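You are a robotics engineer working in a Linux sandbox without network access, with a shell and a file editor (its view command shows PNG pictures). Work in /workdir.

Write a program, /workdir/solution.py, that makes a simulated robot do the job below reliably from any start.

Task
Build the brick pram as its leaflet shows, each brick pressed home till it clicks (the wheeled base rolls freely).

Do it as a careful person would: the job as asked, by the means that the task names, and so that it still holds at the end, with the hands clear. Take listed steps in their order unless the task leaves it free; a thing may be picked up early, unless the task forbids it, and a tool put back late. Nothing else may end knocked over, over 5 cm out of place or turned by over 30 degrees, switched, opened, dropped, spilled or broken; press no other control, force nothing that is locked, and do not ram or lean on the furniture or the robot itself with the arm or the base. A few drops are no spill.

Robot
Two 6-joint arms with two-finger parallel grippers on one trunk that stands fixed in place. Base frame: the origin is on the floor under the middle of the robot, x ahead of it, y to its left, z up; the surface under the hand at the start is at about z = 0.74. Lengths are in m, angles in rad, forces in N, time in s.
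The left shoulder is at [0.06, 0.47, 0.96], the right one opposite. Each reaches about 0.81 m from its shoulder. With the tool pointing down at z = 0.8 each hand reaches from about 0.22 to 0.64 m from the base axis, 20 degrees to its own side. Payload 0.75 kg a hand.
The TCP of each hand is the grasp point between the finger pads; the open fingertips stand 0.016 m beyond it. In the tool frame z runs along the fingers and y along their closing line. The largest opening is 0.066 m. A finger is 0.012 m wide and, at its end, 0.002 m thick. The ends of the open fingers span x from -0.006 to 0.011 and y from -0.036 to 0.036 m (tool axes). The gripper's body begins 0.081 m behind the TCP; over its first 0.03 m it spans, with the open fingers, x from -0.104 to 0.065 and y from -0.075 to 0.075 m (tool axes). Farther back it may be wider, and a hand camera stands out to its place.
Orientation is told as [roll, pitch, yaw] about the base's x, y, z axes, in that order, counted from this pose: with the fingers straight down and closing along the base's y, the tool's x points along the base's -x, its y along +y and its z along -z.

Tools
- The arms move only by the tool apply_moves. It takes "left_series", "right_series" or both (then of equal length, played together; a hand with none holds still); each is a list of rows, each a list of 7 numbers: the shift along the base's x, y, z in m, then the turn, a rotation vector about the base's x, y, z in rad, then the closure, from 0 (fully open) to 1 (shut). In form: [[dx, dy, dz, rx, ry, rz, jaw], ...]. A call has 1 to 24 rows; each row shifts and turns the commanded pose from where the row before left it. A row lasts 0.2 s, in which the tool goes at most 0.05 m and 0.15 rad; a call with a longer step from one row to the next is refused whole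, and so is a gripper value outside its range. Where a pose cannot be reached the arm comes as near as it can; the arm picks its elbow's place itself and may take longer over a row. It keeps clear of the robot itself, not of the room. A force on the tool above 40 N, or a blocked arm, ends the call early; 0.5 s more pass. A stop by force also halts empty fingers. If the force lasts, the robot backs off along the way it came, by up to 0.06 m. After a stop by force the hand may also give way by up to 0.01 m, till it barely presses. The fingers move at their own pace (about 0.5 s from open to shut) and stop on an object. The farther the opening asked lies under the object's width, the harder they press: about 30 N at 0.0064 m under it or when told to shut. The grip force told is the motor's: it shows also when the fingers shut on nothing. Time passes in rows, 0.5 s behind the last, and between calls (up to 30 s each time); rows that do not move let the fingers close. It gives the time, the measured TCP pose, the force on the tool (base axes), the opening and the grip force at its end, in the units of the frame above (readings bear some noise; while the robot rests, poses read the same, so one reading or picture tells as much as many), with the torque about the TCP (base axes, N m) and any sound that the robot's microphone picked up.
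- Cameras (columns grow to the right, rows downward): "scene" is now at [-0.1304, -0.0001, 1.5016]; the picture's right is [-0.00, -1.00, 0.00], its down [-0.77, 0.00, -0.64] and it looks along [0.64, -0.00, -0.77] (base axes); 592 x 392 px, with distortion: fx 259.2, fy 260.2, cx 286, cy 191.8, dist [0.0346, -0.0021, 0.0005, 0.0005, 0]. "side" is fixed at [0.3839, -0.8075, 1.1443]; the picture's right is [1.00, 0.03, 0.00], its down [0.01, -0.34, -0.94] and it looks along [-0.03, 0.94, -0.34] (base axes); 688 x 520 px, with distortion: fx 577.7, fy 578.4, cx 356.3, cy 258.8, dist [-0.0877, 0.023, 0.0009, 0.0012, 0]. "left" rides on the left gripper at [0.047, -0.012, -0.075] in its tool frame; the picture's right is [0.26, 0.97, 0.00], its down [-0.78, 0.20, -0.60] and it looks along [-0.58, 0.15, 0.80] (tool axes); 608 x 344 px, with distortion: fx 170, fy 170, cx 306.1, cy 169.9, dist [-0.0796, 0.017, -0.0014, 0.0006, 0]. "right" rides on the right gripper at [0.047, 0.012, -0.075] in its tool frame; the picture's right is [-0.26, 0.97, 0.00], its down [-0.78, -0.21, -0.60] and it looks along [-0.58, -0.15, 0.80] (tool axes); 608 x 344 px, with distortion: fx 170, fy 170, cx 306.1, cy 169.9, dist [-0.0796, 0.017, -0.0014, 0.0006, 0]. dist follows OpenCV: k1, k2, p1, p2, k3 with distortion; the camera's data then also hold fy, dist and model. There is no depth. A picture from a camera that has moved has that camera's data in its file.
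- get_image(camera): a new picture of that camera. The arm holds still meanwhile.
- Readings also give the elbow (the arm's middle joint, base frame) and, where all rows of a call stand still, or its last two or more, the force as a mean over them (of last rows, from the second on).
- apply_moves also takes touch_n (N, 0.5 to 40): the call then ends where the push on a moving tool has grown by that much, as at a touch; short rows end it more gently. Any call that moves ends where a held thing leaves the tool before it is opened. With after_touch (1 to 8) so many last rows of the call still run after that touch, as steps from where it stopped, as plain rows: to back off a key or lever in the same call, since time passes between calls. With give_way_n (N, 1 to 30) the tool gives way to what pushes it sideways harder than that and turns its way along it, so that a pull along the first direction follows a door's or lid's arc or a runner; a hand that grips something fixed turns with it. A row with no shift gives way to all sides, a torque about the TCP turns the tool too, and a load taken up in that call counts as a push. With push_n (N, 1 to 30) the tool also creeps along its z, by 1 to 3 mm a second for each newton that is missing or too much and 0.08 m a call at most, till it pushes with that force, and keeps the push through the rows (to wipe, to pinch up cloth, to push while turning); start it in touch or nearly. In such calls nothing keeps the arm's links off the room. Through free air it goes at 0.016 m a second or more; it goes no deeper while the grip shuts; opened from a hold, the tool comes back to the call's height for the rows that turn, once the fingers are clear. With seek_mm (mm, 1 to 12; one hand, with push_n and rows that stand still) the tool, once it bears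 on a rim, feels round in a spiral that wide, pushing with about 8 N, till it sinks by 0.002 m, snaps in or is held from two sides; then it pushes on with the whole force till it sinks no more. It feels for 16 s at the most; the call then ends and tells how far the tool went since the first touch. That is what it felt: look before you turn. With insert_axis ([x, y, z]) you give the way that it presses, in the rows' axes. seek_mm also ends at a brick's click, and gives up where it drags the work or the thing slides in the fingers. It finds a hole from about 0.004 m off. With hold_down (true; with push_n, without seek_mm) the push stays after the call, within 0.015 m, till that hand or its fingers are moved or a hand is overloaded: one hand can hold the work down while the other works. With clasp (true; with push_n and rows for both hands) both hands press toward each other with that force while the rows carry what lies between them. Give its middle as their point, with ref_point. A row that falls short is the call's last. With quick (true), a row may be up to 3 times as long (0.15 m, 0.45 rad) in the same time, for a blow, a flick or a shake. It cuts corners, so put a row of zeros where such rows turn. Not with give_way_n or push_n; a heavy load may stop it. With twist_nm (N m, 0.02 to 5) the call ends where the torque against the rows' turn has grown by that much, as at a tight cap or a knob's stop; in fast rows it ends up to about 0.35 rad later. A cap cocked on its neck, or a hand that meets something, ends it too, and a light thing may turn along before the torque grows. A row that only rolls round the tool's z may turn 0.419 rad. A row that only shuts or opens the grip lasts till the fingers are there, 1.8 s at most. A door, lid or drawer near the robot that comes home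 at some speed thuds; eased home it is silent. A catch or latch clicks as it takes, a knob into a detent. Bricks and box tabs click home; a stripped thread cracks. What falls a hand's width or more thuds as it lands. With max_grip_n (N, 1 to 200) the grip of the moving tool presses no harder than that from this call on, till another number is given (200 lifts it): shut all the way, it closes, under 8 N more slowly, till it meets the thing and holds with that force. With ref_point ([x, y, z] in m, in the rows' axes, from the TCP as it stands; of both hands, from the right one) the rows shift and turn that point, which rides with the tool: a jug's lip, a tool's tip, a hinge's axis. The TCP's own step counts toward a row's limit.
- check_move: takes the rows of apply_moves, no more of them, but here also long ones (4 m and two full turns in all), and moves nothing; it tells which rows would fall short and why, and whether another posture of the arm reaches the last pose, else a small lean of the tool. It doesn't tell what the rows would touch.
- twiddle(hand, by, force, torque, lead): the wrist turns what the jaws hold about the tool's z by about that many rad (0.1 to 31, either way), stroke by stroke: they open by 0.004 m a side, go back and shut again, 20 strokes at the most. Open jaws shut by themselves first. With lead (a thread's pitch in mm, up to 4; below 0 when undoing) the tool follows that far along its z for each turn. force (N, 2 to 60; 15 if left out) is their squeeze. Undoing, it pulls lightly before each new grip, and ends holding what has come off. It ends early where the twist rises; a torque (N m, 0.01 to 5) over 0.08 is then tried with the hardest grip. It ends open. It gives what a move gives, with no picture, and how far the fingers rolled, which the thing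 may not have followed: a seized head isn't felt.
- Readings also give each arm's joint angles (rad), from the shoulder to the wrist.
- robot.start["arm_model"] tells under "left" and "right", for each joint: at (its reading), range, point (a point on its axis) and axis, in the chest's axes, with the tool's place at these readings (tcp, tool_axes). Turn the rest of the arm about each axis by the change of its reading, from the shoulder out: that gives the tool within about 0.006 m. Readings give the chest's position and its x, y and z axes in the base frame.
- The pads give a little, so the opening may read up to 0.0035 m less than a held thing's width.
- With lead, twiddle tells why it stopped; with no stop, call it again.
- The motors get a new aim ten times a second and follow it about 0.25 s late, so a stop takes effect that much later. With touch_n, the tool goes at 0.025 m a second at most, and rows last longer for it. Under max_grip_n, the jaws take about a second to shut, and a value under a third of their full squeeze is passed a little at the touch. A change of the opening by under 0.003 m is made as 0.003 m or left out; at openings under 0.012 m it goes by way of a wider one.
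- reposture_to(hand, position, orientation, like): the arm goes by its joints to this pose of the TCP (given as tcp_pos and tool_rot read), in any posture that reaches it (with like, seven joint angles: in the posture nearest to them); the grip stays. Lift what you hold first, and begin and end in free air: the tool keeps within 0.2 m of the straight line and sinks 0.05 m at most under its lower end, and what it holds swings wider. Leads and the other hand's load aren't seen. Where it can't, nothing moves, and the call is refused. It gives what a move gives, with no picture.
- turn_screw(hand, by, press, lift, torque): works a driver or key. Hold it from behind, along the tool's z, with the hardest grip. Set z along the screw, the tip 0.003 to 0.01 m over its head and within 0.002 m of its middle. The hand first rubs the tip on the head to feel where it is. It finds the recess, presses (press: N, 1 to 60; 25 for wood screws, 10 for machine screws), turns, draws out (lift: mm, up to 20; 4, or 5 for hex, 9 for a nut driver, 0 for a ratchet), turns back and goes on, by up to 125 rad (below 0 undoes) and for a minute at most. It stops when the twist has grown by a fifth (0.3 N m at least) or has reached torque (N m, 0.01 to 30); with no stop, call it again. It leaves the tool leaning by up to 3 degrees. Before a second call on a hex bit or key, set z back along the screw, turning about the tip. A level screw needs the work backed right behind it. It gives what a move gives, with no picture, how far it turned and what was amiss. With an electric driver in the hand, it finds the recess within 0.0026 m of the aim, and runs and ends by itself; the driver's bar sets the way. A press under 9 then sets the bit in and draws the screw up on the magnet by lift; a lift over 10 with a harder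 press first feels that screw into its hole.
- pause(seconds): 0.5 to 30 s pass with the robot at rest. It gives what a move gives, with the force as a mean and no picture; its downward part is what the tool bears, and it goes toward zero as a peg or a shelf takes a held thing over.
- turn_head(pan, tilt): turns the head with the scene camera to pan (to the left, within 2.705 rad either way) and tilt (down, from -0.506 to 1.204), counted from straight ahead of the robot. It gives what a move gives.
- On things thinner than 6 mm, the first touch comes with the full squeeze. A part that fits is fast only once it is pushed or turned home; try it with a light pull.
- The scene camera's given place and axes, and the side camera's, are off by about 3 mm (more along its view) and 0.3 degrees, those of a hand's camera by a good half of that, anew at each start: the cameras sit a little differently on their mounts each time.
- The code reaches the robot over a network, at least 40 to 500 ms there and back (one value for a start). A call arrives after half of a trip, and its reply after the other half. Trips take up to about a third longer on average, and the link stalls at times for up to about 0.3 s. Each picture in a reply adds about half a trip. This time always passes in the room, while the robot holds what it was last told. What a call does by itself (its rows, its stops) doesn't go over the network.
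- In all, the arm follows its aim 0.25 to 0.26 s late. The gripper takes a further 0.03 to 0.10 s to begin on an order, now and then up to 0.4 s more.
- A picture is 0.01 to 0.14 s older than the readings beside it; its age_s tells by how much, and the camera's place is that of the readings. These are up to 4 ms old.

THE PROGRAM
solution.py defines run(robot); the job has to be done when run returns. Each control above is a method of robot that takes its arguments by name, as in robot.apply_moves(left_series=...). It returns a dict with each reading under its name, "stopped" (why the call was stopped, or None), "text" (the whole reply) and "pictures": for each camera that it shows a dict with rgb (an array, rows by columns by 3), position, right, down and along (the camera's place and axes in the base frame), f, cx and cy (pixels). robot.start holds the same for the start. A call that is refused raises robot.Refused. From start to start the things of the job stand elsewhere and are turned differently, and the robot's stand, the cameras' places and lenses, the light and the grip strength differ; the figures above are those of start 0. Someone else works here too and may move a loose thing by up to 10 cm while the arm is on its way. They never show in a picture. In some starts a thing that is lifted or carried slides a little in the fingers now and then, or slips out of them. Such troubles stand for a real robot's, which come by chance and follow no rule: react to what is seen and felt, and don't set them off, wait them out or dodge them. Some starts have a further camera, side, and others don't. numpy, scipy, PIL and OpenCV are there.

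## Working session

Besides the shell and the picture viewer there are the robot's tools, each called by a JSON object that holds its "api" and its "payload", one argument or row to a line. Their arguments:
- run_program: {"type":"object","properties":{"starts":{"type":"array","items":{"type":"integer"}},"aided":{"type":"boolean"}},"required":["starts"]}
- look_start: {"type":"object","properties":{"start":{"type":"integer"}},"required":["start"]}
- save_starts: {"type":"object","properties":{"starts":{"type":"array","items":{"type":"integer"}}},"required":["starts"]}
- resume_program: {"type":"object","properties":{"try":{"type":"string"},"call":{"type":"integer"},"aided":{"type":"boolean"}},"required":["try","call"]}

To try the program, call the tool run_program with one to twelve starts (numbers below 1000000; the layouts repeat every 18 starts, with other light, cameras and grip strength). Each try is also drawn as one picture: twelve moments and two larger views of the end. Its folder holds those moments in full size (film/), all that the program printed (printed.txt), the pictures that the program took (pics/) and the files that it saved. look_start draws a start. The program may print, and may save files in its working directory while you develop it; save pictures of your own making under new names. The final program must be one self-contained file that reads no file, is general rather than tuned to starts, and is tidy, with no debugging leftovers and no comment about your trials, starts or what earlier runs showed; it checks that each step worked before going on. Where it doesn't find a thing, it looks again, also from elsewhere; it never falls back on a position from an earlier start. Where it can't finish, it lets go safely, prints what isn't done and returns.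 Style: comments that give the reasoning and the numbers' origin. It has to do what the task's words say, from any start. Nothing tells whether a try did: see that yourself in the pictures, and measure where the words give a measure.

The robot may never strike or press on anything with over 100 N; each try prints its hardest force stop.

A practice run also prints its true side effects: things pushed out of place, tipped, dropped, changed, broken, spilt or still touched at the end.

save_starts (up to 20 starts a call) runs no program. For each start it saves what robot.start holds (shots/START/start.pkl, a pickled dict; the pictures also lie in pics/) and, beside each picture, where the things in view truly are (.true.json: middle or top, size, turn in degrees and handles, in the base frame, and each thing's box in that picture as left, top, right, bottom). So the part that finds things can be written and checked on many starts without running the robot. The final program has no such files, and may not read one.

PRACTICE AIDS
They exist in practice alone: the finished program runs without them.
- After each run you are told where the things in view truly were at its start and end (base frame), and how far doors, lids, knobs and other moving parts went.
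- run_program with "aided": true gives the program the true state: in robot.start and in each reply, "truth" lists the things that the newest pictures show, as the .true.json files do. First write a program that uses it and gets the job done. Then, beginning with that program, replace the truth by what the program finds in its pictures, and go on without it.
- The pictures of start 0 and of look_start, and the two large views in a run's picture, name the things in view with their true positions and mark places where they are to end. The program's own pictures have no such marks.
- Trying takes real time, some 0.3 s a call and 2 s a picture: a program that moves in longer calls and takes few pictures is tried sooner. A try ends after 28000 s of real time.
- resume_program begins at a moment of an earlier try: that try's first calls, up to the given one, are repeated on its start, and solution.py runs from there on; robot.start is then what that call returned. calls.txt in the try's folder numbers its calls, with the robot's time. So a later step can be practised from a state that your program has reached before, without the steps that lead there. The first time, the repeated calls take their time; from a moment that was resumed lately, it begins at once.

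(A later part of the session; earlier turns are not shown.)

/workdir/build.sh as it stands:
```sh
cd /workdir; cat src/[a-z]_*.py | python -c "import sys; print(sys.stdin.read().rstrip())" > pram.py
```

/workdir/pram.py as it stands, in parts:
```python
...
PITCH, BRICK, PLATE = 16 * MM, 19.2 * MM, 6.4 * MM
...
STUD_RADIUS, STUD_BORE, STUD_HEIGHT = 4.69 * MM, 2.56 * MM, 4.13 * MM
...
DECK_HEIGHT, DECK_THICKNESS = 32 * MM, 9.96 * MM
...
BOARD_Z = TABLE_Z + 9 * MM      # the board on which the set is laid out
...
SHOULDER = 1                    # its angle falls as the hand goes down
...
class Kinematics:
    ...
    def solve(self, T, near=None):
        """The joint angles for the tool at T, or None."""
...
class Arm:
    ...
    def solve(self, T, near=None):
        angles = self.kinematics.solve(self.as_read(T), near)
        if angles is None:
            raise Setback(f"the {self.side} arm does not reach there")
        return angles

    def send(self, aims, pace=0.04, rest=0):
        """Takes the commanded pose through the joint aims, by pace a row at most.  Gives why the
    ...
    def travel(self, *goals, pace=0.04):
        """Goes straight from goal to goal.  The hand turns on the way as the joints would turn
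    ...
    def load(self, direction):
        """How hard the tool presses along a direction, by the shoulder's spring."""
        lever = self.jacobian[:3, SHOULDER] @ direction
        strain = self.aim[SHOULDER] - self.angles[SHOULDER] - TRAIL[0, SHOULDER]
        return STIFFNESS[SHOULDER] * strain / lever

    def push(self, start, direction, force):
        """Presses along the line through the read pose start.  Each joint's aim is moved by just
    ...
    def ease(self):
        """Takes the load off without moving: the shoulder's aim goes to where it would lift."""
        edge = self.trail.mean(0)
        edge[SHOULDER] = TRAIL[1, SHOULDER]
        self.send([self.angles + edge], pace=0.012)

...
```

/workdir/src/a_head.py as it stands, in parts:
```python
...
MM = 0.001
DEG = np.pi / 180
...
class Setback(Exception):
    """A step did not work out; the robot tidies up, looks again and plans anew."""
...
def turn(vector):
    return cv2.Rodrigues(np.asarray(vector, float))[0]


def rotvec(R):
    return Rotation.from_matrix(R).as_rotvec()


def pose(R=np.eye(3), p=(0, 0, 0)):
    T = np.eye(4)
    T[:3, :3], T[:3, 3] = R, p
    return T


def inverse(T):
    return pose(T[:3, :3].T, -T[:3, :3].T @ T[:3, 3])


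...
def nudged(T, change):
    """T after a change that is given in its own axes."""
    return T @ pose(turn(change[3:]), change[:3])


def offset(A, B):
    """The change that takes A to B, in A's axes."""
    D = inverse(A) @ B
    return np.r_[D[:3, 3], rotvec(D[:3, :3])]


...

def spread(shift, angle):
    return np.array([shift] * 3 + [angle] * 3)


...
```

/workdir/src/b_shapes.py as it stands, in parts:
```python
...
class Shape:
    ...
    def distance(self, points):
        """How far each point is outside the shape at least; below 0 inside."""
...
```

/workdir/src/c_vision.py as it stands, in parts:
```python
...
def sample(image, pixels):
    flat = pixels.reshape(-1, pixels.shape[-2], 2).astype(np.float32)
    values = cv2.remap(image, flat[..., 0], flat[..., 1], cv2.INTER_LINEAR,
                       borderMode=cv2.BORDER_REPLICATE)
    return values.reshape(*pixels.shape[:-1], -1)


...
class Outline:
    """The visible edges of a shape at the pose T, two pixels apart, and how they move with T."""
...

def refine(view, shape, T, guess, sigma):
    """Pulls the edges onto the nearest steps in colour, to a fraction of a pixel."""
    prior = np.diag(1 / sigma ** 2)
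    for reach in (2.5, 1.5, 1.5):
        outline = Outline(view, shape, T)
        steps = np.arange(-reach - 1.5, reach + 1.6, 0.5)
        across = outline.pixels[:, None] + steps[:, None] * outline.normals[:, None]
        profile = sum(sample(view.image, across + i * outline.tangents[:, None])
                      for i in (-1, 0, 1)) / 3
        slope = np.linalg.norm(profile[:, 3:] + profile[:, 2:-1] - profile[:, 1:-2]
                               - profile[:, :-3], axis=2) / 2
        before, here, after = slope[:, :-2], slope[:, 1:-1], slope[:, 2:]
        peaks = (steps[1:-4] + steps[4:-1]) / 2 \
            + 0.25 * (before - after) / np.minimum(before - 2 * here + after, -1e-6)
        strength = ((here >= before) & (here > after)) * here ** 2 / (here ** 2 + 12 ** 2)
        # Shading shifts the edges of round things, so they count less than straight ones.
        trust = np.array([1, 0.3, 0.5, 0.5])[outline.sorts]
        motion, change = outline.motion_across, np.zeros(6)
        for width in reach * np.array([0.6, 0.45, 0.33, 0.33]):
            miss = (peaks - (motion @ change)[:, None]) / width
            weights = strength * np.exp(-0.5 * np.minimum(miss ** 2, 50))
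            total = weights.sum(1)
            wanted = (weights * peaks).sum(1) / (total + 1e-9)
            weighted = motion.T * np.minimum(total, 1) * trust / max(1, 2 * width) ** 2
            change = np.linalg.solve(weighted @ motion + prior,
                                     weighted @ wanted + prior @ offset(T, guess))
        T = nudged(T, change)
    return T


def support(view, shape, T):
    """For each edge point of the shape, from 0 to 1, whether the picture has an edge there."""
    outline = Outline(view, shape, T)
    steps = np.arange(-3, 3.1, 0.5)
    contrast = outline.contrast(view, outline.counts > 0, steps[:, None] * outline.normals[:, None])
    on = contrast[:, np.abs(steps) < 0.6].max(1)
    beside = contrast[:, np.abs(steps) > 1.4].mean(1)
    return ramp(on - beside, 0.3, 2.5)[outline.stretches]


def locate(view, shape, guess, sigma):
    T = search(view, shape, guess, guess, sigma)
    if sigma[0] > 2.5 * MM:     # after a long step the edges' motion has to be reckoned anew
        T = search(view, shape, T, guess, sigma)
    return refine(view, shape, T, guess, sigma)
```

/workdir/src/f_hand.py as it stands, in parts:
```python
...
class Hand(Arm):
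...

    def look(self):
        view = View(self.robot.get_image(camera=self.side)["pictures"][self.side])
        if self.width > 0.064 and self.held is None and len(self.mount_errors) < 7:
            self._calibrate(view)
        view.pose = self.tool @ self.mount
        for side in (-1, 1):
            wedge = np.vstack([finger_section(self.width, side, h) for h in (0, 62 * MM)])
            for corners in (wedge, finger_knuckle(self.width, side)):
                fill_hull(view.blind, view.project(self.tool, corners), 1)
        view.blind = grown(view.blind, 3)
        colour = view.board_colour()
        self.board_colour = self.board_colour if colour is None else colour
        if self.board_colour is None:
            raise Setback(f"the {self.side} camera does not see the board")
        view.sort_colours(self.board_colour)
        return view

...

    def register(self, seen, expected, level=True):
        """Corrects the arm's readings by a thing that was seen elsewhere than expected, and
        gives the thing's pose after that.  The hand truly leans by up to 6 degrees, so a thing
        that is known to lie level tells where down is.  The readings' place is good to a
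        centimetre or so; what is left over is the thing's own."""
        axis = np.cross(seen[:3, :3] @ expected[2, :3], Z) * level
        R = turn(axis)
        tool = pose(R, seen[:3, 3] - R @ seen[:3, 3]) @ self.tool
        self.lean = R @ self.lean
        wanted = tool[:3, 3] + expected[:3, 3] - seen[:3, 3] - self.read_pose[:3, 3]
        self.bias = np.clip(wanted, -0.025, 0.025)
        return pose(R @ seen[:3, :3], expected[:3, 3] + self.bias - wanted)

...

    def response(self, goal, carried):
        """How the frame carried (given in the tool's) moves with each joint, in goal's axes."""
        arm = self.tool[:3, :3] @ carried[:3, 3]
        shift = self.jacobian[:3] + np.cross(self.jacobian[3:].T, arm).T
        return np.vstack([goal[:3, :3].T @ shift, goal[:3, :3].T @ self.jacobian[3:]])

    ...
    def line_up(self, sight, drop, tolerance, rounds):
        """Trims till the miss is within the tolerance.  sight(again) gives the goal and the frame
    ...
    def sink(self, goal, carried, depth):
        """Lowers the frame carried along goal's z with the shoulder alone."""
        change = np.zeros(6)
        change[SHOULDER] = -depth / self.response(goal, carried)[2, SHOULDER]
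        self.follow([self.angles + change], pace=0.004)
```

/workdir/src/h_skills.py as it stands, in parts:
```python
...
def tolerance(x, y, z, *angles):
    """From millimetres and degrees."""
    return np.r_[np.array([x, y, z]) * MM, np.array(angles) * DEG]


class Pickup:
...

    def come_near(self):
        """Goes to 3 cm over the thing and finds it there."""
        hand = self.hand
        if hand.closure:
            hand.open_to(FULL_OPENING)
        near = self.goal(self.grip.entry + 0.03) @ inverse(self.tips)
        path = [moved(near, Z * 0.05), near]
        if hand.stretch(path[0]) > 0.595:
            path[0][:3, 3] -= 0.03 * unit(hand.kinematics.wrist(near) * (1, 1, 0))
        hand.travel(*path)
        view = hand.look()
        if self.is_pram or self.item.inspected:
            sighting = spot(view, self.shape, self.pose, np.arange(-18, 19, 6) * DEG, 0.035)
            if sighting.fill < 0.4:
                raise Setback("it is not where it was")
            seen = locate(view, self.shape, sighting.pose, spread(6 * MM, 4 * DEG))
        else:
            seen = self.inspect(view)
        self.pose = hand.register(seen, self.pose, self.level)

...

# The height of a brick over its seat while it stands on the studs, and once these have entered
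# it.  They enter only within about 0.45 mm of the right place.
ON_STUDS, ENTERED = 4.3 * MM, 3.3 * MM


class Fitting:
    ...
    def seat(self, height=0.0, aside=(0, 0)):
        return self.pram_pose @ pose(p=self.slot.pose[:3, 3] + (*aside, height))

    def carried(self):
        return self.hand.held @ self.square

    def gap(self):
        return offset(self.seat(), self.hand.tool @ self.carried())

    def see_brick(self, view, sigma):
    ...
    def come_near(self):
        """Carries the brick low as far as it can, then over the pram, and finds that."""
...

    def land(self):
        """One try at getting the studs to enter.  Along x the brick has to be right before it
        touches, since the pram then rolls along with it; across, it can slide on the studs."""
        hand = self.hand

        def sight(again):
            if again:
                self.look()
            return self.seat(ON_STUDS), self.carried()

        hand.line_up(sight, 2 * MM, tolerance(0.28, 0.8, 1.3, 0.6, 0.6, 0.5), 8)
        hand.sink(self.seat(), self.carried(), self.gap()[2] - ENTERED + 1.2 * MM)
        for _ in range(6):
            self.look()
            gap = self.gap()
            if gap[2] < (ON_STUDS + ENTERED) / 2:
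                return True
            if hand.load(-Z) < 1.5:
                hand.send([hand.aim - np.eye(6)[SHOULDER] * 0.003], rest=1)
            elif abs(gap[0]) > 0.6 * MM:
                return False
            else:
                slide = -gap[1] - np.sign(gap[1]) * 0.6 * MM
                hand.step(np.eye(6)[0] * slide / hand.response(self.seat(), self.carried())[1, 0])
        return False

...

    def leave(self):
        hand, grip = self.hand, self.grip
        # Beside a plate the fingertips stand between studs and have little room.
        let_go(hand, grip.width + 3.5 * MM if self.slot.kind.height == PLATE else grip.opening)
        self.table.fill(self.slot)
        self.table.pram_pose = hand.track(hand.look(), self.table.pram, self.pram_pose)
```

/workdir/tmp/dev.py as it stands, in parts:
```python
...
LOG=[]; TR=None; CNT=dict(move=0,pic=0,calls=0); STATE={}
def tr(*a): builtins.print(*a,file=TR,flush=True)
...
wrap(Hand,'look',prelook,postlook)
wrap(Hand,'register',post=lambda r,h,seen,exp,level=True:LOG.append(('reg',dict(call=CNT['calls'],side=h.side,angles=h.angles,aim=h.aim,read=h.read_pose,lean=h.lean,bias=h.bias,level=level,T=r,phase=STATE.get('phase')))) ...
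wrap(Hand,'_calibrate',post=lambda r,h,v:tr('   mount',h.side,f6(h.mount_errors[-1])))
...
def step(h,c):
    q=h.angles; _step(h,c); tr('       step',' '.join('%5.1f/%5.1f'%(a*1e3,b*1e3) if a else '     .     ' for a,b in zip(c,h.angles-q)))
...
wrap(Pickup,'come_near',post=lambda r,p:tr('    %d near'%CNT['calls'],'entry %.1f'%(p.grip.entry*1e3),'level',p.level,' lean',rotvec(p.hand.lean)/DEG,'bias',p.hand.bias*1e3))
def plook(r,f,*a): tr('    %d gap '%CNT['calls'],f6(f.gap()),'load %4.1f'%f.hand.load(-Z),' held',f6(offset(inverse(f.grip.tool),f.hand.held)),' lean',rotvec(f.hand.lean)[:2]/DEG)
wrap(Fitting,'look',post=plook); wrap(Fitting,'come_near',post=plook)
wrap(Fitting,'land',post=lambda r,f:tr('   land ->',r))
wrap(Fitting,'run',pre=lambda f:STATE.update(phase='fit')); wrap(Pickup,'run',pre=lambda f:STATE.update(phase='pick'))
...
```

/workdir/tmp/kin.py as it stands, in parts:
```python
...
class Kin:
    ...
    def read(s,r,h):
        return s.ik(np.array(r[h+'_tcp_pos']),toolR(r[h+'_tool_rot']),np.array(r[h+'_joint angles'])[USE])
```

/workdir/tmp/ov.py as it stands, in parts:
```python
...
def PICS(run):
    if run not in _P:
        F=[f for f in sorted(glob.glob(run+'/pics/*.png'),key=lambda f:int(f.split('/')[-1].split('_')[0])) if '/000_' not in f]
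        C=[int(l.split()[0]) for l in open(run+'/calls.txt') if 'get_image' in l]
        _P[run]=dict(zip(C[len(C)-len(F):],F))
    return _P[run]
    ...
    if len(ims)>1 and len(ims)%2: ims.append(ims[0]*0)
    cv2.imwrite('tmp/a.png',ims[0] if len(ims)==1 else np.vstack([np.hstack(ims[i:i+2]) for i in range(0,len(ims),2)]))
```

```bash
cd /workdir; python - <<'EOF'
import re
def sub(f,a,b,cnt=1):
    s=open(f).read(); assert a in s,(f,a[:50]); open(f,'w').write(s.replace(a,b,cnt))
def between(f,a,b,new):
    s=open(f).read(); i=s.index(a); j=s.index(b,i) if b else len(s); open(f,'w').write(s[:i]+new+s[j:])
between('src/c_vision.py','def refine(','def support(','''def refine(view, shape, T, guess, sigma):
    """Pulls the edges onto the nearest steps in colour, to a fraction of a pixel.  Bright areas
    spread a little into dark ones; that bleed is fitted too, or it would falsify the distance."""
    prior, bleed = np.diag(1 / np.r_[sigma, 1] ** 2), 0.0
    for reach in (2.5, 1.5, 1.5):
        outline = Outline(view, shape, T)
        steps = np.arange(-reach - 1.5, reach + 1.6, 0.5)
        across = outline.pixels[:, None] + steps[:, None] * outline.normals[:, None]
        profile = sum(sample(view.image, across + i * outline.tangents[:, None])
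                      for i in (-1, 0, 1)) / 3
        rise = (profile[:, 3:] + profile[:, 2:-1] - profile[:, 1:-2] - profile[:, :-3]) / 2
        slope, sign = np.linalg.norm(rise, axis=2), np.tanh(rise[:, 1:-1].sum(2) / 20)
        before, here, after = slope[:, :-2], slope[:, 1:-1], slope[:, 2:]
        peaks = (steps[1:-4] + steps[4:-1]) / 2 \\
            + 0.25 * (before - after) / np.minimum(before - 2 * here + after, -1e-6)
        strength = ((here >= before) & (here > after)) * here ** 2 / (here ** 2 + 12 ** 2)
        trust = np.array([0.4, 1, 1, 0.3])[outline.sorts]
        change = np.zeros(6)
        for width in reach * np.array([0.6, 0.45, 0.33, 0.33]):
            miss = (peaks - bleed * sign - (outline.motion_across @ change)[:, None]) / width
            weights = strength * np.exp(-0.5 * np.minimum(miss ** 2, 50))
            total = weights.sum(1) + 1e-9
            motion = np.c_[outline.motion_across, (weights * sign).sum(1) / total]
            weighted = motion.T * np.minimum(total, 1) * trust / max(1, 2 * width) ** 2
            *change, bleed = np.linalg.solve(
                weighted @ motion + prior,
                weighted @ ((weights * peaks).sum(1) / total) + prior @ np.r_[offset(T, guess), 0])
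        T = nudged(T, change)
    return T


''')
sub('src/a_head.py','def spread(','''def levelled(T):
    return pose(turn(np.cross(T[:3, 2], Z)) @ T[:3, :3], T[:3, 3])


def spread(''')
between('src/f_hand.py','    def register(','    def response(','''    def register(self, seen, expected, level=True, axes=(1, 1, 1)):
        """Corrects the arm's readings by a thing that was seen elsewhere than expected, and
        gives the thing's pose after that.  The hand truly leans by up to 6 degrees, so a thing
        that is known to lie level tells where down is.  The readings' place is good to a
        centimetre or so; what is left over is the thing's own."""
        R = turn(np.cross(seen[:3, :3] @ expected[2, :3], Z) * level)
        if np.linalg.norm(rotvec(R @ self.lean)) > 11 * DEG:
            raise Setback("it does not lie level")
        tool = pose(R, seen[:3, 3] - R @ seen[:3, 3]) @ self.tool
        self.lean = R @ self.lean
        bias = tool[:3, 3] - self.read_pose[:3, 3]
        self.bias = np.clip(bias + (expected[:3, 3] - seen[:3, 3]) * axes, -0.025, 0.025)
        return pose(R @ seen[:3, :3], seen[:3, 3] + self.bias - bias)

    def track(self, view, shape, T, level=True):
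        """Finds again a thing that was seen in the last picture and may have moved sideways."""
        return self.register(locate(view, shape, T, spread(2.5 * MM, 2 * DEG)), T, level, Z)

''')
sub('src/h_skills.py','''# The height of a brick over its seat while it stands on the studs, and once these have entered
# it.  They enter only within about 0.45 mm of the right place.
ON_STUDS, ENTERED = 4.3 * MM, 3.3 * MM
''','''# Studs enter a brick only within about 0.45 mm of the right place; it then drops by 0.9 mm.
CATCH, DROP = 0.45 * MM, 0.9 * MM
''')
between('src/h_skills.py','    def look(self):','    def come_near(self):\n        """Carries','''    def look(self, touching=False):
        """Measures brick and pram.  A pram that is touched need not stand level."""
        hand, pram = self.hand, self.table.pram
        view = hand.look()
        self.see_brick(view, spread(1.5 * MM, 1.5 * DEG))
        self.pram_pose = locate(view, pram, self.pram_pose, spread(2.5 * MM, 2 * DEG))
        if not touching:
            level = levelled(self.pram_pose)
            level[2, 3] = BOARD_Z + DECK_HEIGHT
            self.pram_pose = hand.register(self.pram_pose, level, axes=Z)

    def run(self):
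        self.come_near()
        berth = self.slot.berth
        for height, aside, limit in ((BRICK + 9 * MM if berth.any() else 14 * MM, 3 * MM, 2),
                                     (8 * MM, 1.5 * MM, 1.5)):
            for _ in range(4):
                goal = self.seat(height, berth * aside)
                self.hand.travel(goal @ inverse(self.carried()), pace=0.008)
                self.look()
                miss = self.gap() - np.r_[berth * aside, height, 0, 0, 0]
                if (np.abs(miss) < tolerance(limit, limit, 3, *[limit] * 3)).all():
                    break
            else:
                raise Setback("the brick does not settle over its place")
        for ahead in np.array([0, 0, 1, -1, 0, 2, -2, 1, -1]) * 0.35 * MM:
            if self.land(ahead) and self.press():
                return self.leave()
            height = self.gap()[2]
            self.hand.ease()
            self.hand.sink(self.seat(), self.carried(), -3 * MM)
            self.look(touching=True)
            if self.gap()[2] < height + 0.5 * MM:       # the pram came along: the studs are in
                self.touch()
                if self.press():
                    return self.leave()
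                raise Setback("the brick sticks but does not click")
        raise Setback("the brick does not go onto its studs")

''')
between('src/h_skills.py','    def land(self):','    def leave(self):','''    def touch(self):
        """Lowers the brick till it bears lightly."""
        hand = self.hand
        hand.sink(self.seat(), self.carried(), max(0, self.gap()[2] - STUD_HEIGHT) + 2 * MM)
        for _ in range(5):
            if hand.load(-Z) > 2.5:
                break
            hand.send([hand.aim - np.eye(6)[SHOULDER] * 0.004], rest=1)
        self.look(touching=True)

    def land(self, ahead):
        """One try at getting the studs to enter.  Along x the brick has to be right before it
        touches, since the pram then rolls along with it.  Across, it is set down beside its
        place and slid over the studs till it drops; the waist does that at a constant height."""
        hand = self.hand
        side = np.sign(self.slot.pose[1, 3]) or 1
        waist = hand.response(self.seat(), self.carried())[:, 0]
        aside = np.array([ahead, side * 1.2 * MM, STUD_HEIGHT, 0, 0, 0])
        aside[5] = aside[1] * waist[5] / waist[1]

        def sight(again):
            if again:
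                self.look()
            return nudged(self.seat(), aside), self.carried()

        hand.line_up(sight, 2 * MM, tolerance(0.25, 0.5, 1.3, 0.6, 0.6, 0.5), 8)
        self.touch()
        first = self.gap()
        for _ in range(5):
            left = side * self.gap()[1] + 2 * CATCH
            if left < 0.2 * MM or abs(self.gap()[0] - ahead) > 2 * CATCH:
                return False
            hand.step(np.eye(6)[0] * -side * left / waist[1])
            self.look(touching=True)
            if self.gap()[2] < first[2] - DROP / 2:
                return True
        return True

    def press(self):
        """Presses harder step by step till the click."""
        hand = self.hand
        start, clicks = hand.read_pose, hand.clicks
        for force in range(8, 48, 4):
            stopped = hand.push(start, -Z, force)
            self.look(touching=True)
            if hand.clicks > clicks:
                return True
            if stopped:
                break
        return False

''')
sub('src/h_skills.py',"self.table.pram_pose = hand.track(hand.look(), self.table.pram, self.pram_pose)","self.table.pram_pose = levelled(locate(hand.look(), self.table.pram, self.pram_pose,\n                                               spread(2.5 * MM, 2 * DEG)))")
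sub('tmp/dev.py',"def plook(r,f,*a): tr(","def plook(r,f,*a,**k): LOG.append(('gap',dict(call=CNT['calls'],slot=(f.slot.kind.name,f.slot.pose),square=f.square,gap=f.gap(),clicks=f.hand.clicks,load=f.hand.load(-Z),side=f.hand.side))); tr(")
sub('tmp/dev.py',"' lean',rotvec(f.hand.lean)[:2]/DEG)","' tip',rotvec(f.pram_pose[:3,:3])[:2]/DEG)")
sub('tmp/dev.py',"lambda r,f:tr('   land ->',r)","lambda r,f,*a:tr('   land ->',r)")
sub('tmp/dev.py',"lambda r,h,seen,exp,level=True:","lambda r,h,seen,exp,level=True,axes=0:")
EOF
sh build.sh; cat > solution.py <<'EOF'
import sys; sys.path.insert(0,'/workdir/tmp')
import dev
def run(robot): dev.run(robot,stop_after=3,max_setbacks=2)
EOF
python -c "import pram"
```

```text
(no output)
```

{"api": "run_program", "payload": {
  "starts": [0,1],
  "aided": true
}}

```text
start 0: the program ran to its end; ended at 295 s after 210 calls; force stops 0; side effects: none; picture: runs/019_start0/film.png
truly, at the start (base frame, m): dark grey wheeled base middle [0.416, 0.023, 0.767], turned 2.0 degrees; blue two-by-four brick middle [0.403, -0.299, 0.761], turned 98.0 degrees; white two-by-four brick middle [0.327, 0.243, 0.761], turned 92.0 degrees; blue two-by-four brick middle [0.391, 0.215, 0.761], turned 94.0 degrees; white two-by-two brick middle [0.389, 0.363, 0.761], turned 95.0 degrees; pink two-by-two building plate middle [0.394, 0.296, 0.754], turned 87.0 degrees; blue one-by-four brick middle [0.423, -0.217, 0.761], turned 138.0 degrees; blue one-by-four brick middle [0.279, -0.152, 0.761], turned 92.0 degrees; red two-by-four brick middle [0.406, -0.145, 0.761], turned 93.0 degrees; red two-by-four brick middle [0.326, 0.342, 0.761], turned 93.0 degrees; red two-by-four sloped brick middle [0.338, -0.15, 0.761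], turned 3.0 degrees; yellow round brick middle [0.269, 0.369, 0.761], turned -90.0 degrees; yellow round brick middle [0.276, -0.222, 0.761], turned 115.0 degrees; yellow one-by-four brick middle [0.27, 0.192, 0.761], turned 92.0 degrees; black one-by-four building plate middle [0.269, 0.293, 0.754], turned -90.0 degrees; toy wheel middle [0.381, 0.063, 0.763], turned to 0.0 degrees (shut 0.0, open 360.0)
truly, at the end (base frame, m): dark grey wheeled base middle [0.32, 0.005, 0.767], turned -3.0 degrees; blue two-by-four brick middle [0.481, -0.306, 0.761], turned 106.0 degrees; white two-by-four brick middle [0.32, 0.005, 0.793], turned 87.0 degrees; blue two-by-four brick middle [0.352, 0.003, 0.793], turned 87.0 degrees; white two-by-two brick middle [0.389, 0.363, 0.761], turned 95.0 degrees; pink two-by-two building plate middle [0.394, 0.296, 0.754], turned 87.0 degrees; blue one-by-four brick middle [0.423, -0.217, 0.761], turned 138.0 degrees; blue one-by-four brick middle [0.279, -0.152, 0.761], turned 92.0 degrees; red two-by-four brick middle [0.406, -0.144, 0.761], turned 93.0 degrees; red two-by-four brick middle [0.326, 0.342, 0.761], turned 93.0 degrees; red two-by-four sloped brick middle [0.338, -0.15, 0.761], turned 3.0 degrees; yellow round brick middle [0.269, 0.369, 0.761], turned -90.0 degrees; yellow round brick middle [0.276, -0.221, 0.761], turned 115.0 degrees; yellow one-by-four brick middle [0.27, 0.192, 0.761], turned 92.0 degrees; black one-by-four building plate middle [0.269, 0.293, 0.754], turned -90.0 degrees
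truly, parts that move: toy wheel turns from 0 (shut) to 360 (open) degrees: 0 at the start, -85.5 to 34.4 on the way, -85.5 at the end
194 Setback at the blue 2x4 of step 2: it is not where it was.
204 Setback at the blue 2x4 of step 2: from close by it is a blue 2x4 that lies otherwise.
210 Not fitted: blue 2x4 of step 2, pink 2x2 plate of step 3, white 2x2 of step 3, blue 1x4 of step 4, blue 1x4 of step 4, red 2x4 of step 5, red 2x4 of step 6, red slope of step 7, yellow round of step 8, yellow round of step 8, yellow 1x4 of step 9, black 1x4 plate of step 10
built 2 {'move': 130, 'pic': 80, 'calls': 210} 366s

start 1: the program ran to its end; ended at 118 s after 75 calls; force stops 0; side effects: none; picture: runs/019_start1/film.png
truly, at the start (base frame, m): dark grey wheeled base middle [0.458, -0.028, 0.767], turned 1.0 degrees; blue two-by-four brick middle [0.407, -0.316, 0.761], turned 146.0 degrees; white two-by-four brick middle [0.371, 0.193, 0.761], turned 92.0 degrees; blue two-by-four brick middle [0.436, 0.164, 0.761], turned 94.0 degrees; white two-by-two brick middle [0.436, 0.312, 0.761], turned 94.0 degrees; pink two-by-two building plate middle [0.44, 0.245, 0.754], turned 87.0 degrees; blue one-by-four brick middle [0.321, -0.298, 0.761], turned 88.0 degrees; blue one-by-four brick middle [0.319, -0.202, 0.761], turned 92.0 degrees; red two-by-four brick middle [0.446, -0.196, 0.761], turned 92.0 degrees; red two-by-four brick middle [0.372, 0.292, 0.761], turned 92.0 degrees; red two-by-four sloped brick middle [0.378, -0.2, 0.761], turned 2.0 degrees; yellow round brick middle [0.315, 0.32, 0.761], turned -90.0 degrees; yellow round brick middle [0.321, -0.371, 0.761], turned 93.0 degrees; yellow one-by-four brick middle [0.314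, 0.142, 0.761], turned 91.0 degrees; black one-by-four building plate middle [0.315, 0.244, 0.754], turned -91.0 degrees; toy wheel middle [0.424, 0.012, 0.763], turned to 0.0 degrees (shut 0.0, open 360.0)
truly, at the end (base frame, m): dark grey wheeled base middle [0.355, 0.004, 0.767], turned 0.0 degrees; blue two-by-four brick middle [0.407, -0.316, 0.761], turned 146.0 degrees; white two-by-four brick middle [0.371, 0.193, 0.761], turned 92.0 degrees; blue two-by-four brick middle [0.436, 0.164, 0.761], turned 94.0 degrees; white two-by-two brick middle [0.436, 0.312, 0.761], turned 94.0 degrees; pink two-by-two building plate middle [0.44, 0.245, 0.754], turned 87.0 degrees; blue one-by-four brick middle [0.321, -0.298, 0.761], turned 88.0 degrees; blue one-by-four brick middle [0.319, -0.202, 0.761], turned 92.0 degrees; red two-by-four brick middle [0.446, -0.196, 0.761], turned 92.0 degrees; red two-by-four brick middle [0.372, 0.292, 0.761], turned 92.0 degrees; red two-by-four sloped brick middle [0.378, -0.2, 0.761], turned 2.0 degrees; yellow round brick middle [0.315, 0.32, 0.761], turned -90.0 degrees; yellow round brick middle [0.321, -0.371, 0.761], turned 93.0 degrees; yellow one-by-four brick middle [0.314, 0.142, 0.761], turned 91.0 degrees; black one-by-four building plate middle [0.315, 0.244, 0.754], turned -91.0 degrees
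truly, parts that move: toy wheel turns from 0 (shut) to 360 (open) degrees: 0 at the start, -6.3 to 22.2 on the way, -6.3 at the end
51 Setback at the white 2x4 of step 2: from close by it is a white 2x4 that lies otherwise.
69 Setback at the white 2x4 of step 2: it does not lie level.
75 Not fitted: white 2x4 of step 2, blue 2x4 of step 2, blue 2x4 of step 2, pink 2x2 plate of step 3, white 2x2 of step 3, blue 1x4 of step 4, blue 1x4 of step 4, red 2x4 of step 5, red 2x4 of step 6, red slope of step 7, yellow round of step 8, yellow round of step 8, yellow 1x4 of step 9, black 1x4 plate of step 10
built 0 {'move': 55, 'pic': 20, 'calls': 75} 96s
```

```bash
cd /workdir; sed -n '/white 2x4/,$p' runs/019_start0/trace.txt | grep -v mount | cut -c1-170
```

```text
== call 43 real 61s: left white 2x4 -> [0. 0. 0.] tilt 20 camside [-0.1 -0.9] stretch 477
    45 near entry 12.6 level True  lean [ 2.099  0.201 -0.022] bias [-4.003  2.048 -3.457]
    47 pick   1.85   1.63  23.77   0.43  -0.25  -0.29  lean [ 2.107 -0.118 -0.016] bias [-4.257  2.042 -2.833]
    49 pick   0.54   1.56  23.17   0.57  -0.28  -0.37  lean [ 2.082 -0.2   -0.014] bias [-4.321  2.062 -2.531]
    52 pick   0.69   0.63   2.38   0.37  -0.24  -0.32  lean [ 2.037 -0.276 -0.013] bias [-4.353  2.081 -2.623]
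       step      .        6.9/  3.4      .        1.8/  0.9  -2.1/ -3.2   4.1/  7.4
    54 pick   0.51  -0.03   1.36  -0.02  -0.19   0.11  lean [ 1.914 -0.097 -0.016] bias [-4.281  2.13  -2.256]
       step   9.5/  6.7      .           .      -29.9/-20.6 -13.3/ -6.7  37.5/ 24.9
    56 pick  -0.15  -0.41  -0.09  -0.16   0.66   0.03  lean [ 2.169  0.177 -0.021] bias [-4.176  2.033 -2.737]
    61 gap   -2.85  -0.32  22.15   0.12  -0.14  -2.33 load  0.6  held  -0.36  -0.94   0.57  -1.89   0.69   0.31  tip [-0.  0.]
    63 gap   -0.04   0.85  14.09   0.34   0.06  -0.03 load  0.7  held  -0.32  -0.80   0.52  -1.52   0.62   0.20  tip [ 0. -0.]
    65 gap   -0.29   0.08   8.68   0.12  -0.08  -0.14 load  2.0  held  -0.38  -0.71   0.58  -1.20   0.77   0.22  tip [0. 0.]
       step      .        4.5/  5.6      .       -4.6/-11.7  -4.1/ -2.1   8.8/ 10.9
    67 gap    0.84   2.21   5.61   0.43  -0.35   0.27 load  0.3  held  -0.40  -0.73   0.57  -1.29   0.83   0.19  tip [0. 0.]
       step      .           .           .       10.5/  4.1  -3.0/ -3.2  -6.7/ -1.2
    69 gap    0.69   1.65   5.62   0.28  -0.12   0.24 load  0.3  held  -0.41  -0.74   0.57  -1.29   0.85   0.21  tip [-0. -0.]
       step      .           .       -1.1/ -1.7   6.0/ 10.0      .       -3.7/ -7.2
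    71 gap    0.03  -0.28   6.32  -0.02  -0.18   0.19 load -0.1  held  -0.39  -0.69   0.59  -1.12   0.76   0.20  tip [0. 0.]
       step      .           .           .       -6.9/ -7.9   1.8/ -1.7   6.6/  2.3
    73 gap    1.41   1.02   5.72   0.28  -0.16   0.28 load -0.7  held  -0.40  -0.71   0.63  -1.19   0.86   0.19  tip [-0. -0.]
       step      .           .           .        6.2/  3.3   2.9/ -0.3  -4.2/ -4.7
    75 gap    0.69   0.23   5.83   0.03  -0.22  -0.16 load -0.7  held  -0.41  -0.71   0.62  -1.16   0.86   0.22  tip [0. 0.]
       step      .       -1.9/ -0.7   2.2/  0.1      .           .        7.6/ 15.1
    77 gap   -0.37   1.20   5.70   0.32   0.30   0.74 load -19.1  held  -0.39  -0.69   0.57  -1.13   0.77   0.22  tip [-0.  0.]
       step      .           .           .           .       -3.9/ -2.5 -10.4/-10.0
    79 gap    0.01   0.74   6.30   0.19   0.20   0.21 load -18.8  held  -0.40  -0.72   0.57  -1.24   0.81   0.21  tip [-0. -0.]
       step      .           .           .           .       -2.3/  0.1      .     
    81 gap    0.09   0.65   6.76   0.21   0.06   0.20 load -18.3  held  -0.36  -0.72   0.55  -1.20   0.72   0.19  tip [-0.  0.]
       sink 4.6
    83 gap    0.39   0.64   5.03  -0.05  -0.04   0.36 load  4.1  held  -0.41  -0.72   0.57  -1.23   0.84   0.20  tip [0.088 0.058]
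       step   5.2/  5.4      .           .           .           .           .     
    85 gap   -0.15  -0.31   4.12   0.13  -0.01   0.21 load  3.2  held  -0.39  -0.72   0.57  -1.22   0.80   0.21  tip [0.082 0.066]
   land -> True
       push 8 read 10.8 load 7.9 drift [-0.206 -0.065 -0.59 ] clicks 0
    87 gap   -0.15  -0.34   3.66   0.05  -0.19   0.30 load  7.9  held  -0.39  -0.73   0.58  -1.28   0.76   0.22  tip [0.103 0.066]
       push 12 read 16.0 load 12.3 drift [-0.413 -0.075 -0.786] clicks 0
    89 gap   -0.16  -0.38   3.54  -0.08  -0.10   0.24 load 12.3  held  -0.38  -0.75   0.57  -1.37   0.74   0.21  tip [0.071 0.068]
       push 16 read 17.1 load 16.7 drift [-1.4   0.21 -1.1 ] clicks 0
    91 gap   -0.09  -0.36   3.13   0.05  -0.05   0.17 load 16.7  held  -0.31  -0.77   0.62  -1.38   0.60   0.20  tip [-0.026  0.037]
       push 20 read 19.0 load 20.8 drift [-3.3    0.314 -2.793] clicks 0
    93 gap   -0.13  -0.32   1.33  -0.04  -0.02   0.13 load 20.8  held  -0.33  -0.77   0.58  -1.40   0.59   0.17  tip [0.062 0.097]
     !! 94 apply_moves ['heard: click']
       push 24 read 24.1 load 25.5 drift [-4.316  0.124 -3.799] clicks 1
    95 gap   -0.07  -0.30   0.74  -0.03   0.16   0.15 load 25.5  held  -0.33  -0.79   0.59  -1.39   0.56   0.19  tip [0.118 0.021]
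>> Fitted the white 2x4 of step 2.
  survey 103 12/13 worst 6mm 4deg pram -2 2 1deg
== call 103 real 165s: left blue 2x4 -> [32.  0.  0.] tilt 20 camside [ 0.9 -0. ] stretch 513
    107 near entry 12.6 level True  lean [ 2.673  1.066 -0.046] bias [ 0.384 -0.221 -0.143]
    109 pick  -0.54  -2.73  24.58  -0.81  -0.11  -0.54  lean [ 2.245  0.896 -0.046] bias [0.246 0.127 0.503]
    111 pick   0.74   0.90  24.16   0.14   0.10   0.18  lean [ 2.572  1.164 -0.049] bias [ 0.462 -0.136  1.506]
    113 pick  -0.20  -2.07  23.18  -0.08  -0.22  -0.03  lean [ 2.519  1.17  -0.049] bias [ 0.466 -0.094  0.987]
       step      .       22.9/ 15.5      .      -39.0/-31.1 -16.5/-14.7  41.2/ 32.5
    115 pick   0.82  -1.37  17.61  -0.16  -0.68  -0.09  lean [ 2.448  0.958 -0.045] bias [ 0.321 -0.046  0.933]
       step      .        7.8/  5.1  -4.6/ -1.3  -1.3/ -5.2      .        2.5/  3.3
    117 pick   0.45  -3.22  16.54  -0.19  -0.70  -0.30  lean [ 2.559  0.985 -0.045] bias [ 0.338 -0.12   1.346]
       step  -3.6/ -1.7   2.5/  3.4      .           .           .           .     
    119 pick   1.29  -3.13  16.16  -0.22  -0.98  -0.13  lean [ 2.614  0.703 -0.038] bias [ 0.152 -0.156  1.545]
       step  -5.1/ -4.8      .           .       17.6/ 18.9      .      -20.7/-21.0
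    121 pick   1.23  -2.01  15.36  -0.27  -0.21  -0.20  lean [ 2.491  0.983 -0.045] bias [ 0.334 -0.076  1.844]
       sink 6.3
    123 pick   1.23  -2.14  14.53  -0.08  -0.33  -0.53  lean [ 2.596  0.872 -0.042] bias [ 0.263 -0.143  1.512]
    125 pick   3.01  -2.05  20.75  -0.93   0.07   0.13  lean [ 2.247  1.187 -0.052] bias [0.497 0.116 1.082]
       step   7.5/  5.2  14.8/ 12.6      .      -25.5/-31.0      .       24.0/ 28.8
    127 pick   0.73   0.04  15.11   0.46   0.03  -0.39  lean [ 2.799  1.356 -0.049] bias [ 0.606 -0.24   0.855]
       step      .           .           .       -5.7/ -8.9  -8.9/ -7.1  12.9/ 12.1
    129 pick   1.01  -1.39  15.22  -0.22  -0.23  -0.63  lean [ 2.44   1.194 -0.05 ] bias [ 0.502 -0.008  1.814]
       sink 6.1
    131 pick  -1.85   0.64   8.58   0.40  -0.23  -0.81  lean [ 2.873  0.768 -0.036] bias [ 0.275 -0.238  1.259]
    133 pick   0.52  -0.53  -0.93  -0.77  -0.02   0.03  lean [ 2.151  0.6   -0.037] bias [0.214 0.026 0.388]
    138 gap   -2.39   1.35  41.16  -0.25  -1.69   0.31 load  4.4  held  -0.73   0.03   1.03   0.77   0.14   0.22  tip [0. 0.]
    140 gap    1.05   5.20  23.70   0.62   0.56   0.40 load  4.3  held  -0.85   0.07   1.20   0.80   0.45   0.22  tip [-0. -0.]
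    142 gap    0.12   0.09  24.12   0.44   0.34  -0.44 load  1.3  held  -0.90   0.22   1.30   1.19   0.56   0.19  tip [0. 0.]
    144 gap    3.27   0.47  29.07  -0.01   0.46   0.20 load -18.2  held  -1.07   0.20   1.38   1.07   1.02   0.17  tip [-0.  0.]
    146 gap    0.21  -0.94   5.02  -0.27   0.02  -0.14 load  3.1  held  -0.93   0.24   1.25   1.25   0.66   0.19  tip [ 0. -0.]
       step      .           .       -5.6/ -2.0      .       15.3/ 13.8   2.5/  2.1
    148 gap    0.28  -0.14   3.64   0.44   0.02   0.14 load  1.4  held  -0.84   0.22   1.21   1.19   0.48   0.25  tip [ 0. -0.]
       step      .       -7.6/ -8.1   5.6/  8.1  -2.2/ -3.7      .        4.2/ 14.3
    150 gap    0.49  -0.19   4.03   1.49   0.33  -0.27 load -18.2  held  -0.78   0.15   1.14   0.99   0.24   0.21  tip [-0. -0.]
       step      .      -19.2/-22.1  33.1/ 34.8 -11.8/-11.1 -34.4/-41.3  27.5/ 31.5
    152 gap    0.02  -0.55   8.82  -1.45  -0.86   0.10 load -17.0  held  -0.83   0.24   1.29   1.21   0.37   0.24  tip [0. 0.]
       step      .       18.7/ 19.9 -30.6/-26.9   9.1/  7.6  39.8/ 36.1 -15.4/-10.9
    154 gap    0.38   1.38   4.47   0.04  -0.26   0.33 load  2.8  held  -0.79   0.15   1.21   0.97   0.30   0.20  tip [-0. -0.]
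       step      .       -3.1/ -2.9      .        2.4/  3.6      .       -3.8/ -4.9
    156 gap    0.64   0.82   6.78  -0.01  -0.23   0.32 load -17.6  held  -0.78   0.17   1.22   1.05   0.25   0.21  tip [0. 0.]
       step      .           .           .        2.0/  0.1      .       -3.2/ -0.4
    158 gap    0.89   0.18   7.89  -0.21  -0.21   0.38 load -17.1  held  -0.82   0.18   1.18   1.02   0.36   0.24  tip [0. 0.]
       step      .        3.0/  4.7      .        2.4/  1.5      .       -4.1/ -4.9
    160 gap    0.72  -0.36   5.44   0.02  -0.31  -0.02 load  2.2  held  -0.77   0.21   1.19   1.14   0.22   0.22  tip [-0.  0.]
       step      .       -3.8/ -0.7   4.8/  1.1      .           .        4.6/  3.9
    162 gap    0.28  -0.34   5.59   0.12   0.24  -0.59 load -19.1  held  -0.79   0.19   1.23   1.02   0.29   0.24  tip [ 0. -0.]
       sink 3.5
    164 gap    0.61   1.24   4.37   0.34   0.94  -0.59 load  6.3  held  -1.31   0.30   1.56   1.25   1.54   0.22  tip [-0.04   0.315]
       step   6.7/  7.4      .           .           .           .           .     
    166 gap   -0.00  -0.13   3.05   0.33   0.58   0.16 load  5.2  held  -1.04   0.26   1.28   1.15   0.94   0.20  tip [-0.025  0.053]
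   land -> True
       push 8 read 10.4 load 8.0 drift [-0.502  0.097 -0.1  ] clicks 1
    168 gap    0.08  -0.16   2.76   0.34   0.26   0.19 load  8.0  held  -0.92   0.19   1.25   1.04   0.63   0.26  tip [-0.068  0.116]
       push 12 read 13.4 load 11.9 drift [-0.206  0.11  -0.393] clicks 1
    170 gap    0.18  -0.28   2.50   0.18  -0.05   0.11 load 11.9  held  -0.86   0.12   1.10   0.90   0.47   0.22  tip [-0.057  0.077]
       push 16 read 17.5 load 16.2 drift [-0.306  0.192 -0.897] clicks 1
    172 gap    0.26  -0.28   2.29   0.20  -0.43   0.08 load 16.2  held  -0.77   0.12   1.14   0.86   0.19   0.26  tip [-0.113  0.039]
       push 20 read 21.2 load 20.5 drift [-0.504  0.193 -1.293] clicks 1
    174 gap    0.19  -0.24   1.87   0.24  -0.47   0.04 load 20.5  held  -0.76   0.13   1.20   0.92   0.16   0.25  tip [-0.067  0.018]
       push 24 read 23.3 load 24.8 drift [-1.413  0.289 -1.887] clicks 1
    176 gap    0.17  -0.14   1.43   0.45  -0.38  -0.03 load 24.8  held  -0.84   0.20   1.32   1.03   0.24   0.17  tip [-0.139  0.093]
       push 28 read 25.1 load 28.9 drift [-3.404  0.493 -3.293] clicks 1
    178 gap   -0.28  -0.00   0.38   0.50   0.72  -0.03 load 28.9  held  -1.22   0.25   1.76   0.98   1.15   0.22  tip [-0.054  0.098]
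       push 32 read 30.0 load 33.6 drift [-2.914  0.405 -4.088] clicks 1
    180 gap   -0.30   0.07   0.15   0.21   0.68  -0.06 load 33.6  held  -1.29   0.24   1.99   0.79   1.32   0.19  tip [-0.085  0.096]
     !! 181 apply_moves ['heard: click']
       push 36 read 38.2 load 38.1 drift [-2.804  0.4   -4.475] clicks 2
    182 gap   -0.38   0.00  -0.14  -0.16   0.85  -0.04 load 38.1  held  -1.33   0.22   2.10   0.48   1.41   0.24  tip [-0.062  0.06 ]
>> Fitted the blue 2x4 of step 2.
  survey 191 11/12 worst 6mm 12deg pram -6 1 -0deg
== call 191 real 339s: right blue 2x4 -> [-32.   0.   0.] tilt 20 camside [ 0.9 -0.1] stretch 505
>> Setback at the blue 2x4 of step 2: it is not where it was.
  survey 202 11/12 worst 8mm 12deg pram -6 1 -0deg
== call 202 real 357s: right blue 2x4 -> [-32.   0.   0.] tilt 20 camside [ 0.9 -0.1] stretch 505
>> Setback at the blue 2x4 of step 2: from close by it is a blue 2x4 that lies otherwise.
>> Not fitted: blue 2x4 of step 2, pink 2x2 plate of step 3, white 2x2 of step 3, blue 1x4 of step 4, blue 1x4 of step 4, red 2x4 of step 5, red 2x4 of step 6, red slope 
```

```bash
cd /workdir; grep -v mount runs/019_start1/trace.txt | cut -c1-170
```

```text
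  survey 6 14/14 worst 9mm 12deg pram -12 -3 1deg; blue 1x4->black 1x4 plate d156 y1; white 2x2->white 2x2 d6 y20
== call 6 real 6s: right wheeled base -> None tilt 20 camside [0.9 0. ] stretch 512
    9 near entry 10.0 level True  lean [-0.519 -0.933  0.   ] bias [-10.115  -3.102  -2.062]
    11 pick  -0.82  -0.18  17.64  -0.15   0.11   0.22  lean [-0.409 -0.916 -0.001] bias [-10.108  -3.146  -1.438]
       step      .       16.3/ 18.2 -15.0/-17.4  -2.9/  0.0      .        7.7/  3.2
    13 pick   1.86   0.55  12.72  -0.18  -0.05  -0.23  lean [-0.373 -1.149 -0.002] bias [-10.181  -3.157  -1.192]
       step      .           .           .        5.2/ 11.5      .       -5.0/ -9.4
    15 pick   0.21   1.38  11.70   0.05   0.55   0.18  lean [-0.543 -0.92   0.001] bias [-10.113  -3.106  -1.719]
       step      .           .       -4.1/ -6.3  -3.3/ -0.5   5.0/ 11.0   3.7/  1.7
    17 pick   0.30   0.69  12.55  -0.24   0.62  -0.05  lean [-0.538 -0.97   0.   ] bias [-10.129  -3.108  -1.555]
       sink 6.1
    19 pick   0.73  -0.09   8.83  -0.42   0.66  -0.42  lean [-0.663 -0.916  0.002] bias [-10.116  -3.077  -1.573]
    21 pick  -0.39  -0.25  10.21   0.06   0.13  -0.04  lean [-0.565 -0.883  0.001] bias [-10.107  -3.104  -1.38 ]
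       step      .           .       -9.3/ -2.8      .        5.0/  4.8  -4.5/ -6.0
    23 pick  -0.29  -0.01  11.87  -0.08   0.10   0.27  lean [-0.535 -0.911  0.001] bias [-10.115  -3.113  -1.109]
       step      .           .       -4.8/ -3.5      .           .        1.5/ -1.7
    25 pick  -0.21   0.84  13.16   0.16   0.17   0.22  lean [-0.457 -0.854  0.   ] bias [-10.097  -3.138  -1.216]
       sink 6.7
    27 pick  -0.53  -0.27   6.72  -0.42   0.27  -0.34  lean [-0.547 -0.887  0.001] bias [-10.104  -3.119  -1.532]
    29 pick  -0.56   0.72   0.86   0.12  -0.20  -0.03  lean [-0.656 -0.782  0.002] bias [-10.093  -3.107  -1.664]
  survey 49 14/14 worst 9mm 12deg pram -11 -4 0deg; blue 1x4->black 1x4 plate d137 y-5
== call 49 real 68s: left white 2x4 -> [0. 0. 0.] tilt 20 camside [ 0.  -0.9] stretch 487
>> Setback at the white 2x4 of step 2: from close by it is a white 2x4 that lies otherwise.
  survey 58 14/14 worst 9mm 14deg pram -11 -4 0deg; blue 1x4->black 1x4 plate d119 y1
== call 58 real 80s: left white 2x4 -> None tilt 40 camside [-0.8 -0. ] stretch 424
    61 near entry 14.1 level True  lean [ 2.41  -0.677  0.   ] bias [-3.137  0.658  2.095]
    63 pick   0.37  -0.64  23.10   0.24   3.11  -0.05  lean [ 2.215 -3.296  0.056] bias [-4.159  0.734  1.983]
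    65 pick   0.85  -1.28  22.61  -0.07   3.41  -0.27  lean [ 2.546 -6.636  0.111] bias [-5.435  0.607  2.162]
    67 pick   0.77  -2.40  23.12  -0.13   3.54   0.23  lean [ 2.7   -9.835  0.173] bias [-6.689  0.546  2.998]
>> Setback at the white 2x4 of step 2: it does not lie level.
>> Not fitted: white 2x4 of step 2, blue 2x4 of step 2, blue 2x4 of step 2, pink 2x2 plate of step 3, white 2x2 of step 3, blue 1x4 of step 4, blue 1x4 of step 4, red 2x4
```

```bash
cd /workdir; cat > tmp/show.py <<'EOF'
"""show.py RUN:call RUN:call ... -> sheet of raw pictures"""
import sys; sys.path.insert(0,'/workdir/tmp')
from ov import *
ims=[]
for a in sys.argv[1:]:
    r,c=a.split(':'); run=glob.glob('runs/%s'%r.replace('s','_start'))[0]; m=PICS(run); c=min(m,key=lambda k:abs(k-int(c)))
    im=cv2.resize(cv2.imread(m[c]),(760,430)); cv2.putText(im,'%s:%d'%(r,c),(5,20),0,0.6,(0,255,255),2); ims.append(im)
if len(ims)%2: ims.append(ims[0]*0)
cv2.imwrite('tmp/a.png',np.vstack([np.hstack(ims[i:i+2]) for i in range(0,len(ims),2)]))
EOF
rm -f tmp/a.png; python tmp/show.py 019s1:51 019s1:49 019s0:194 019s0:204
```

```text
(no output)
```

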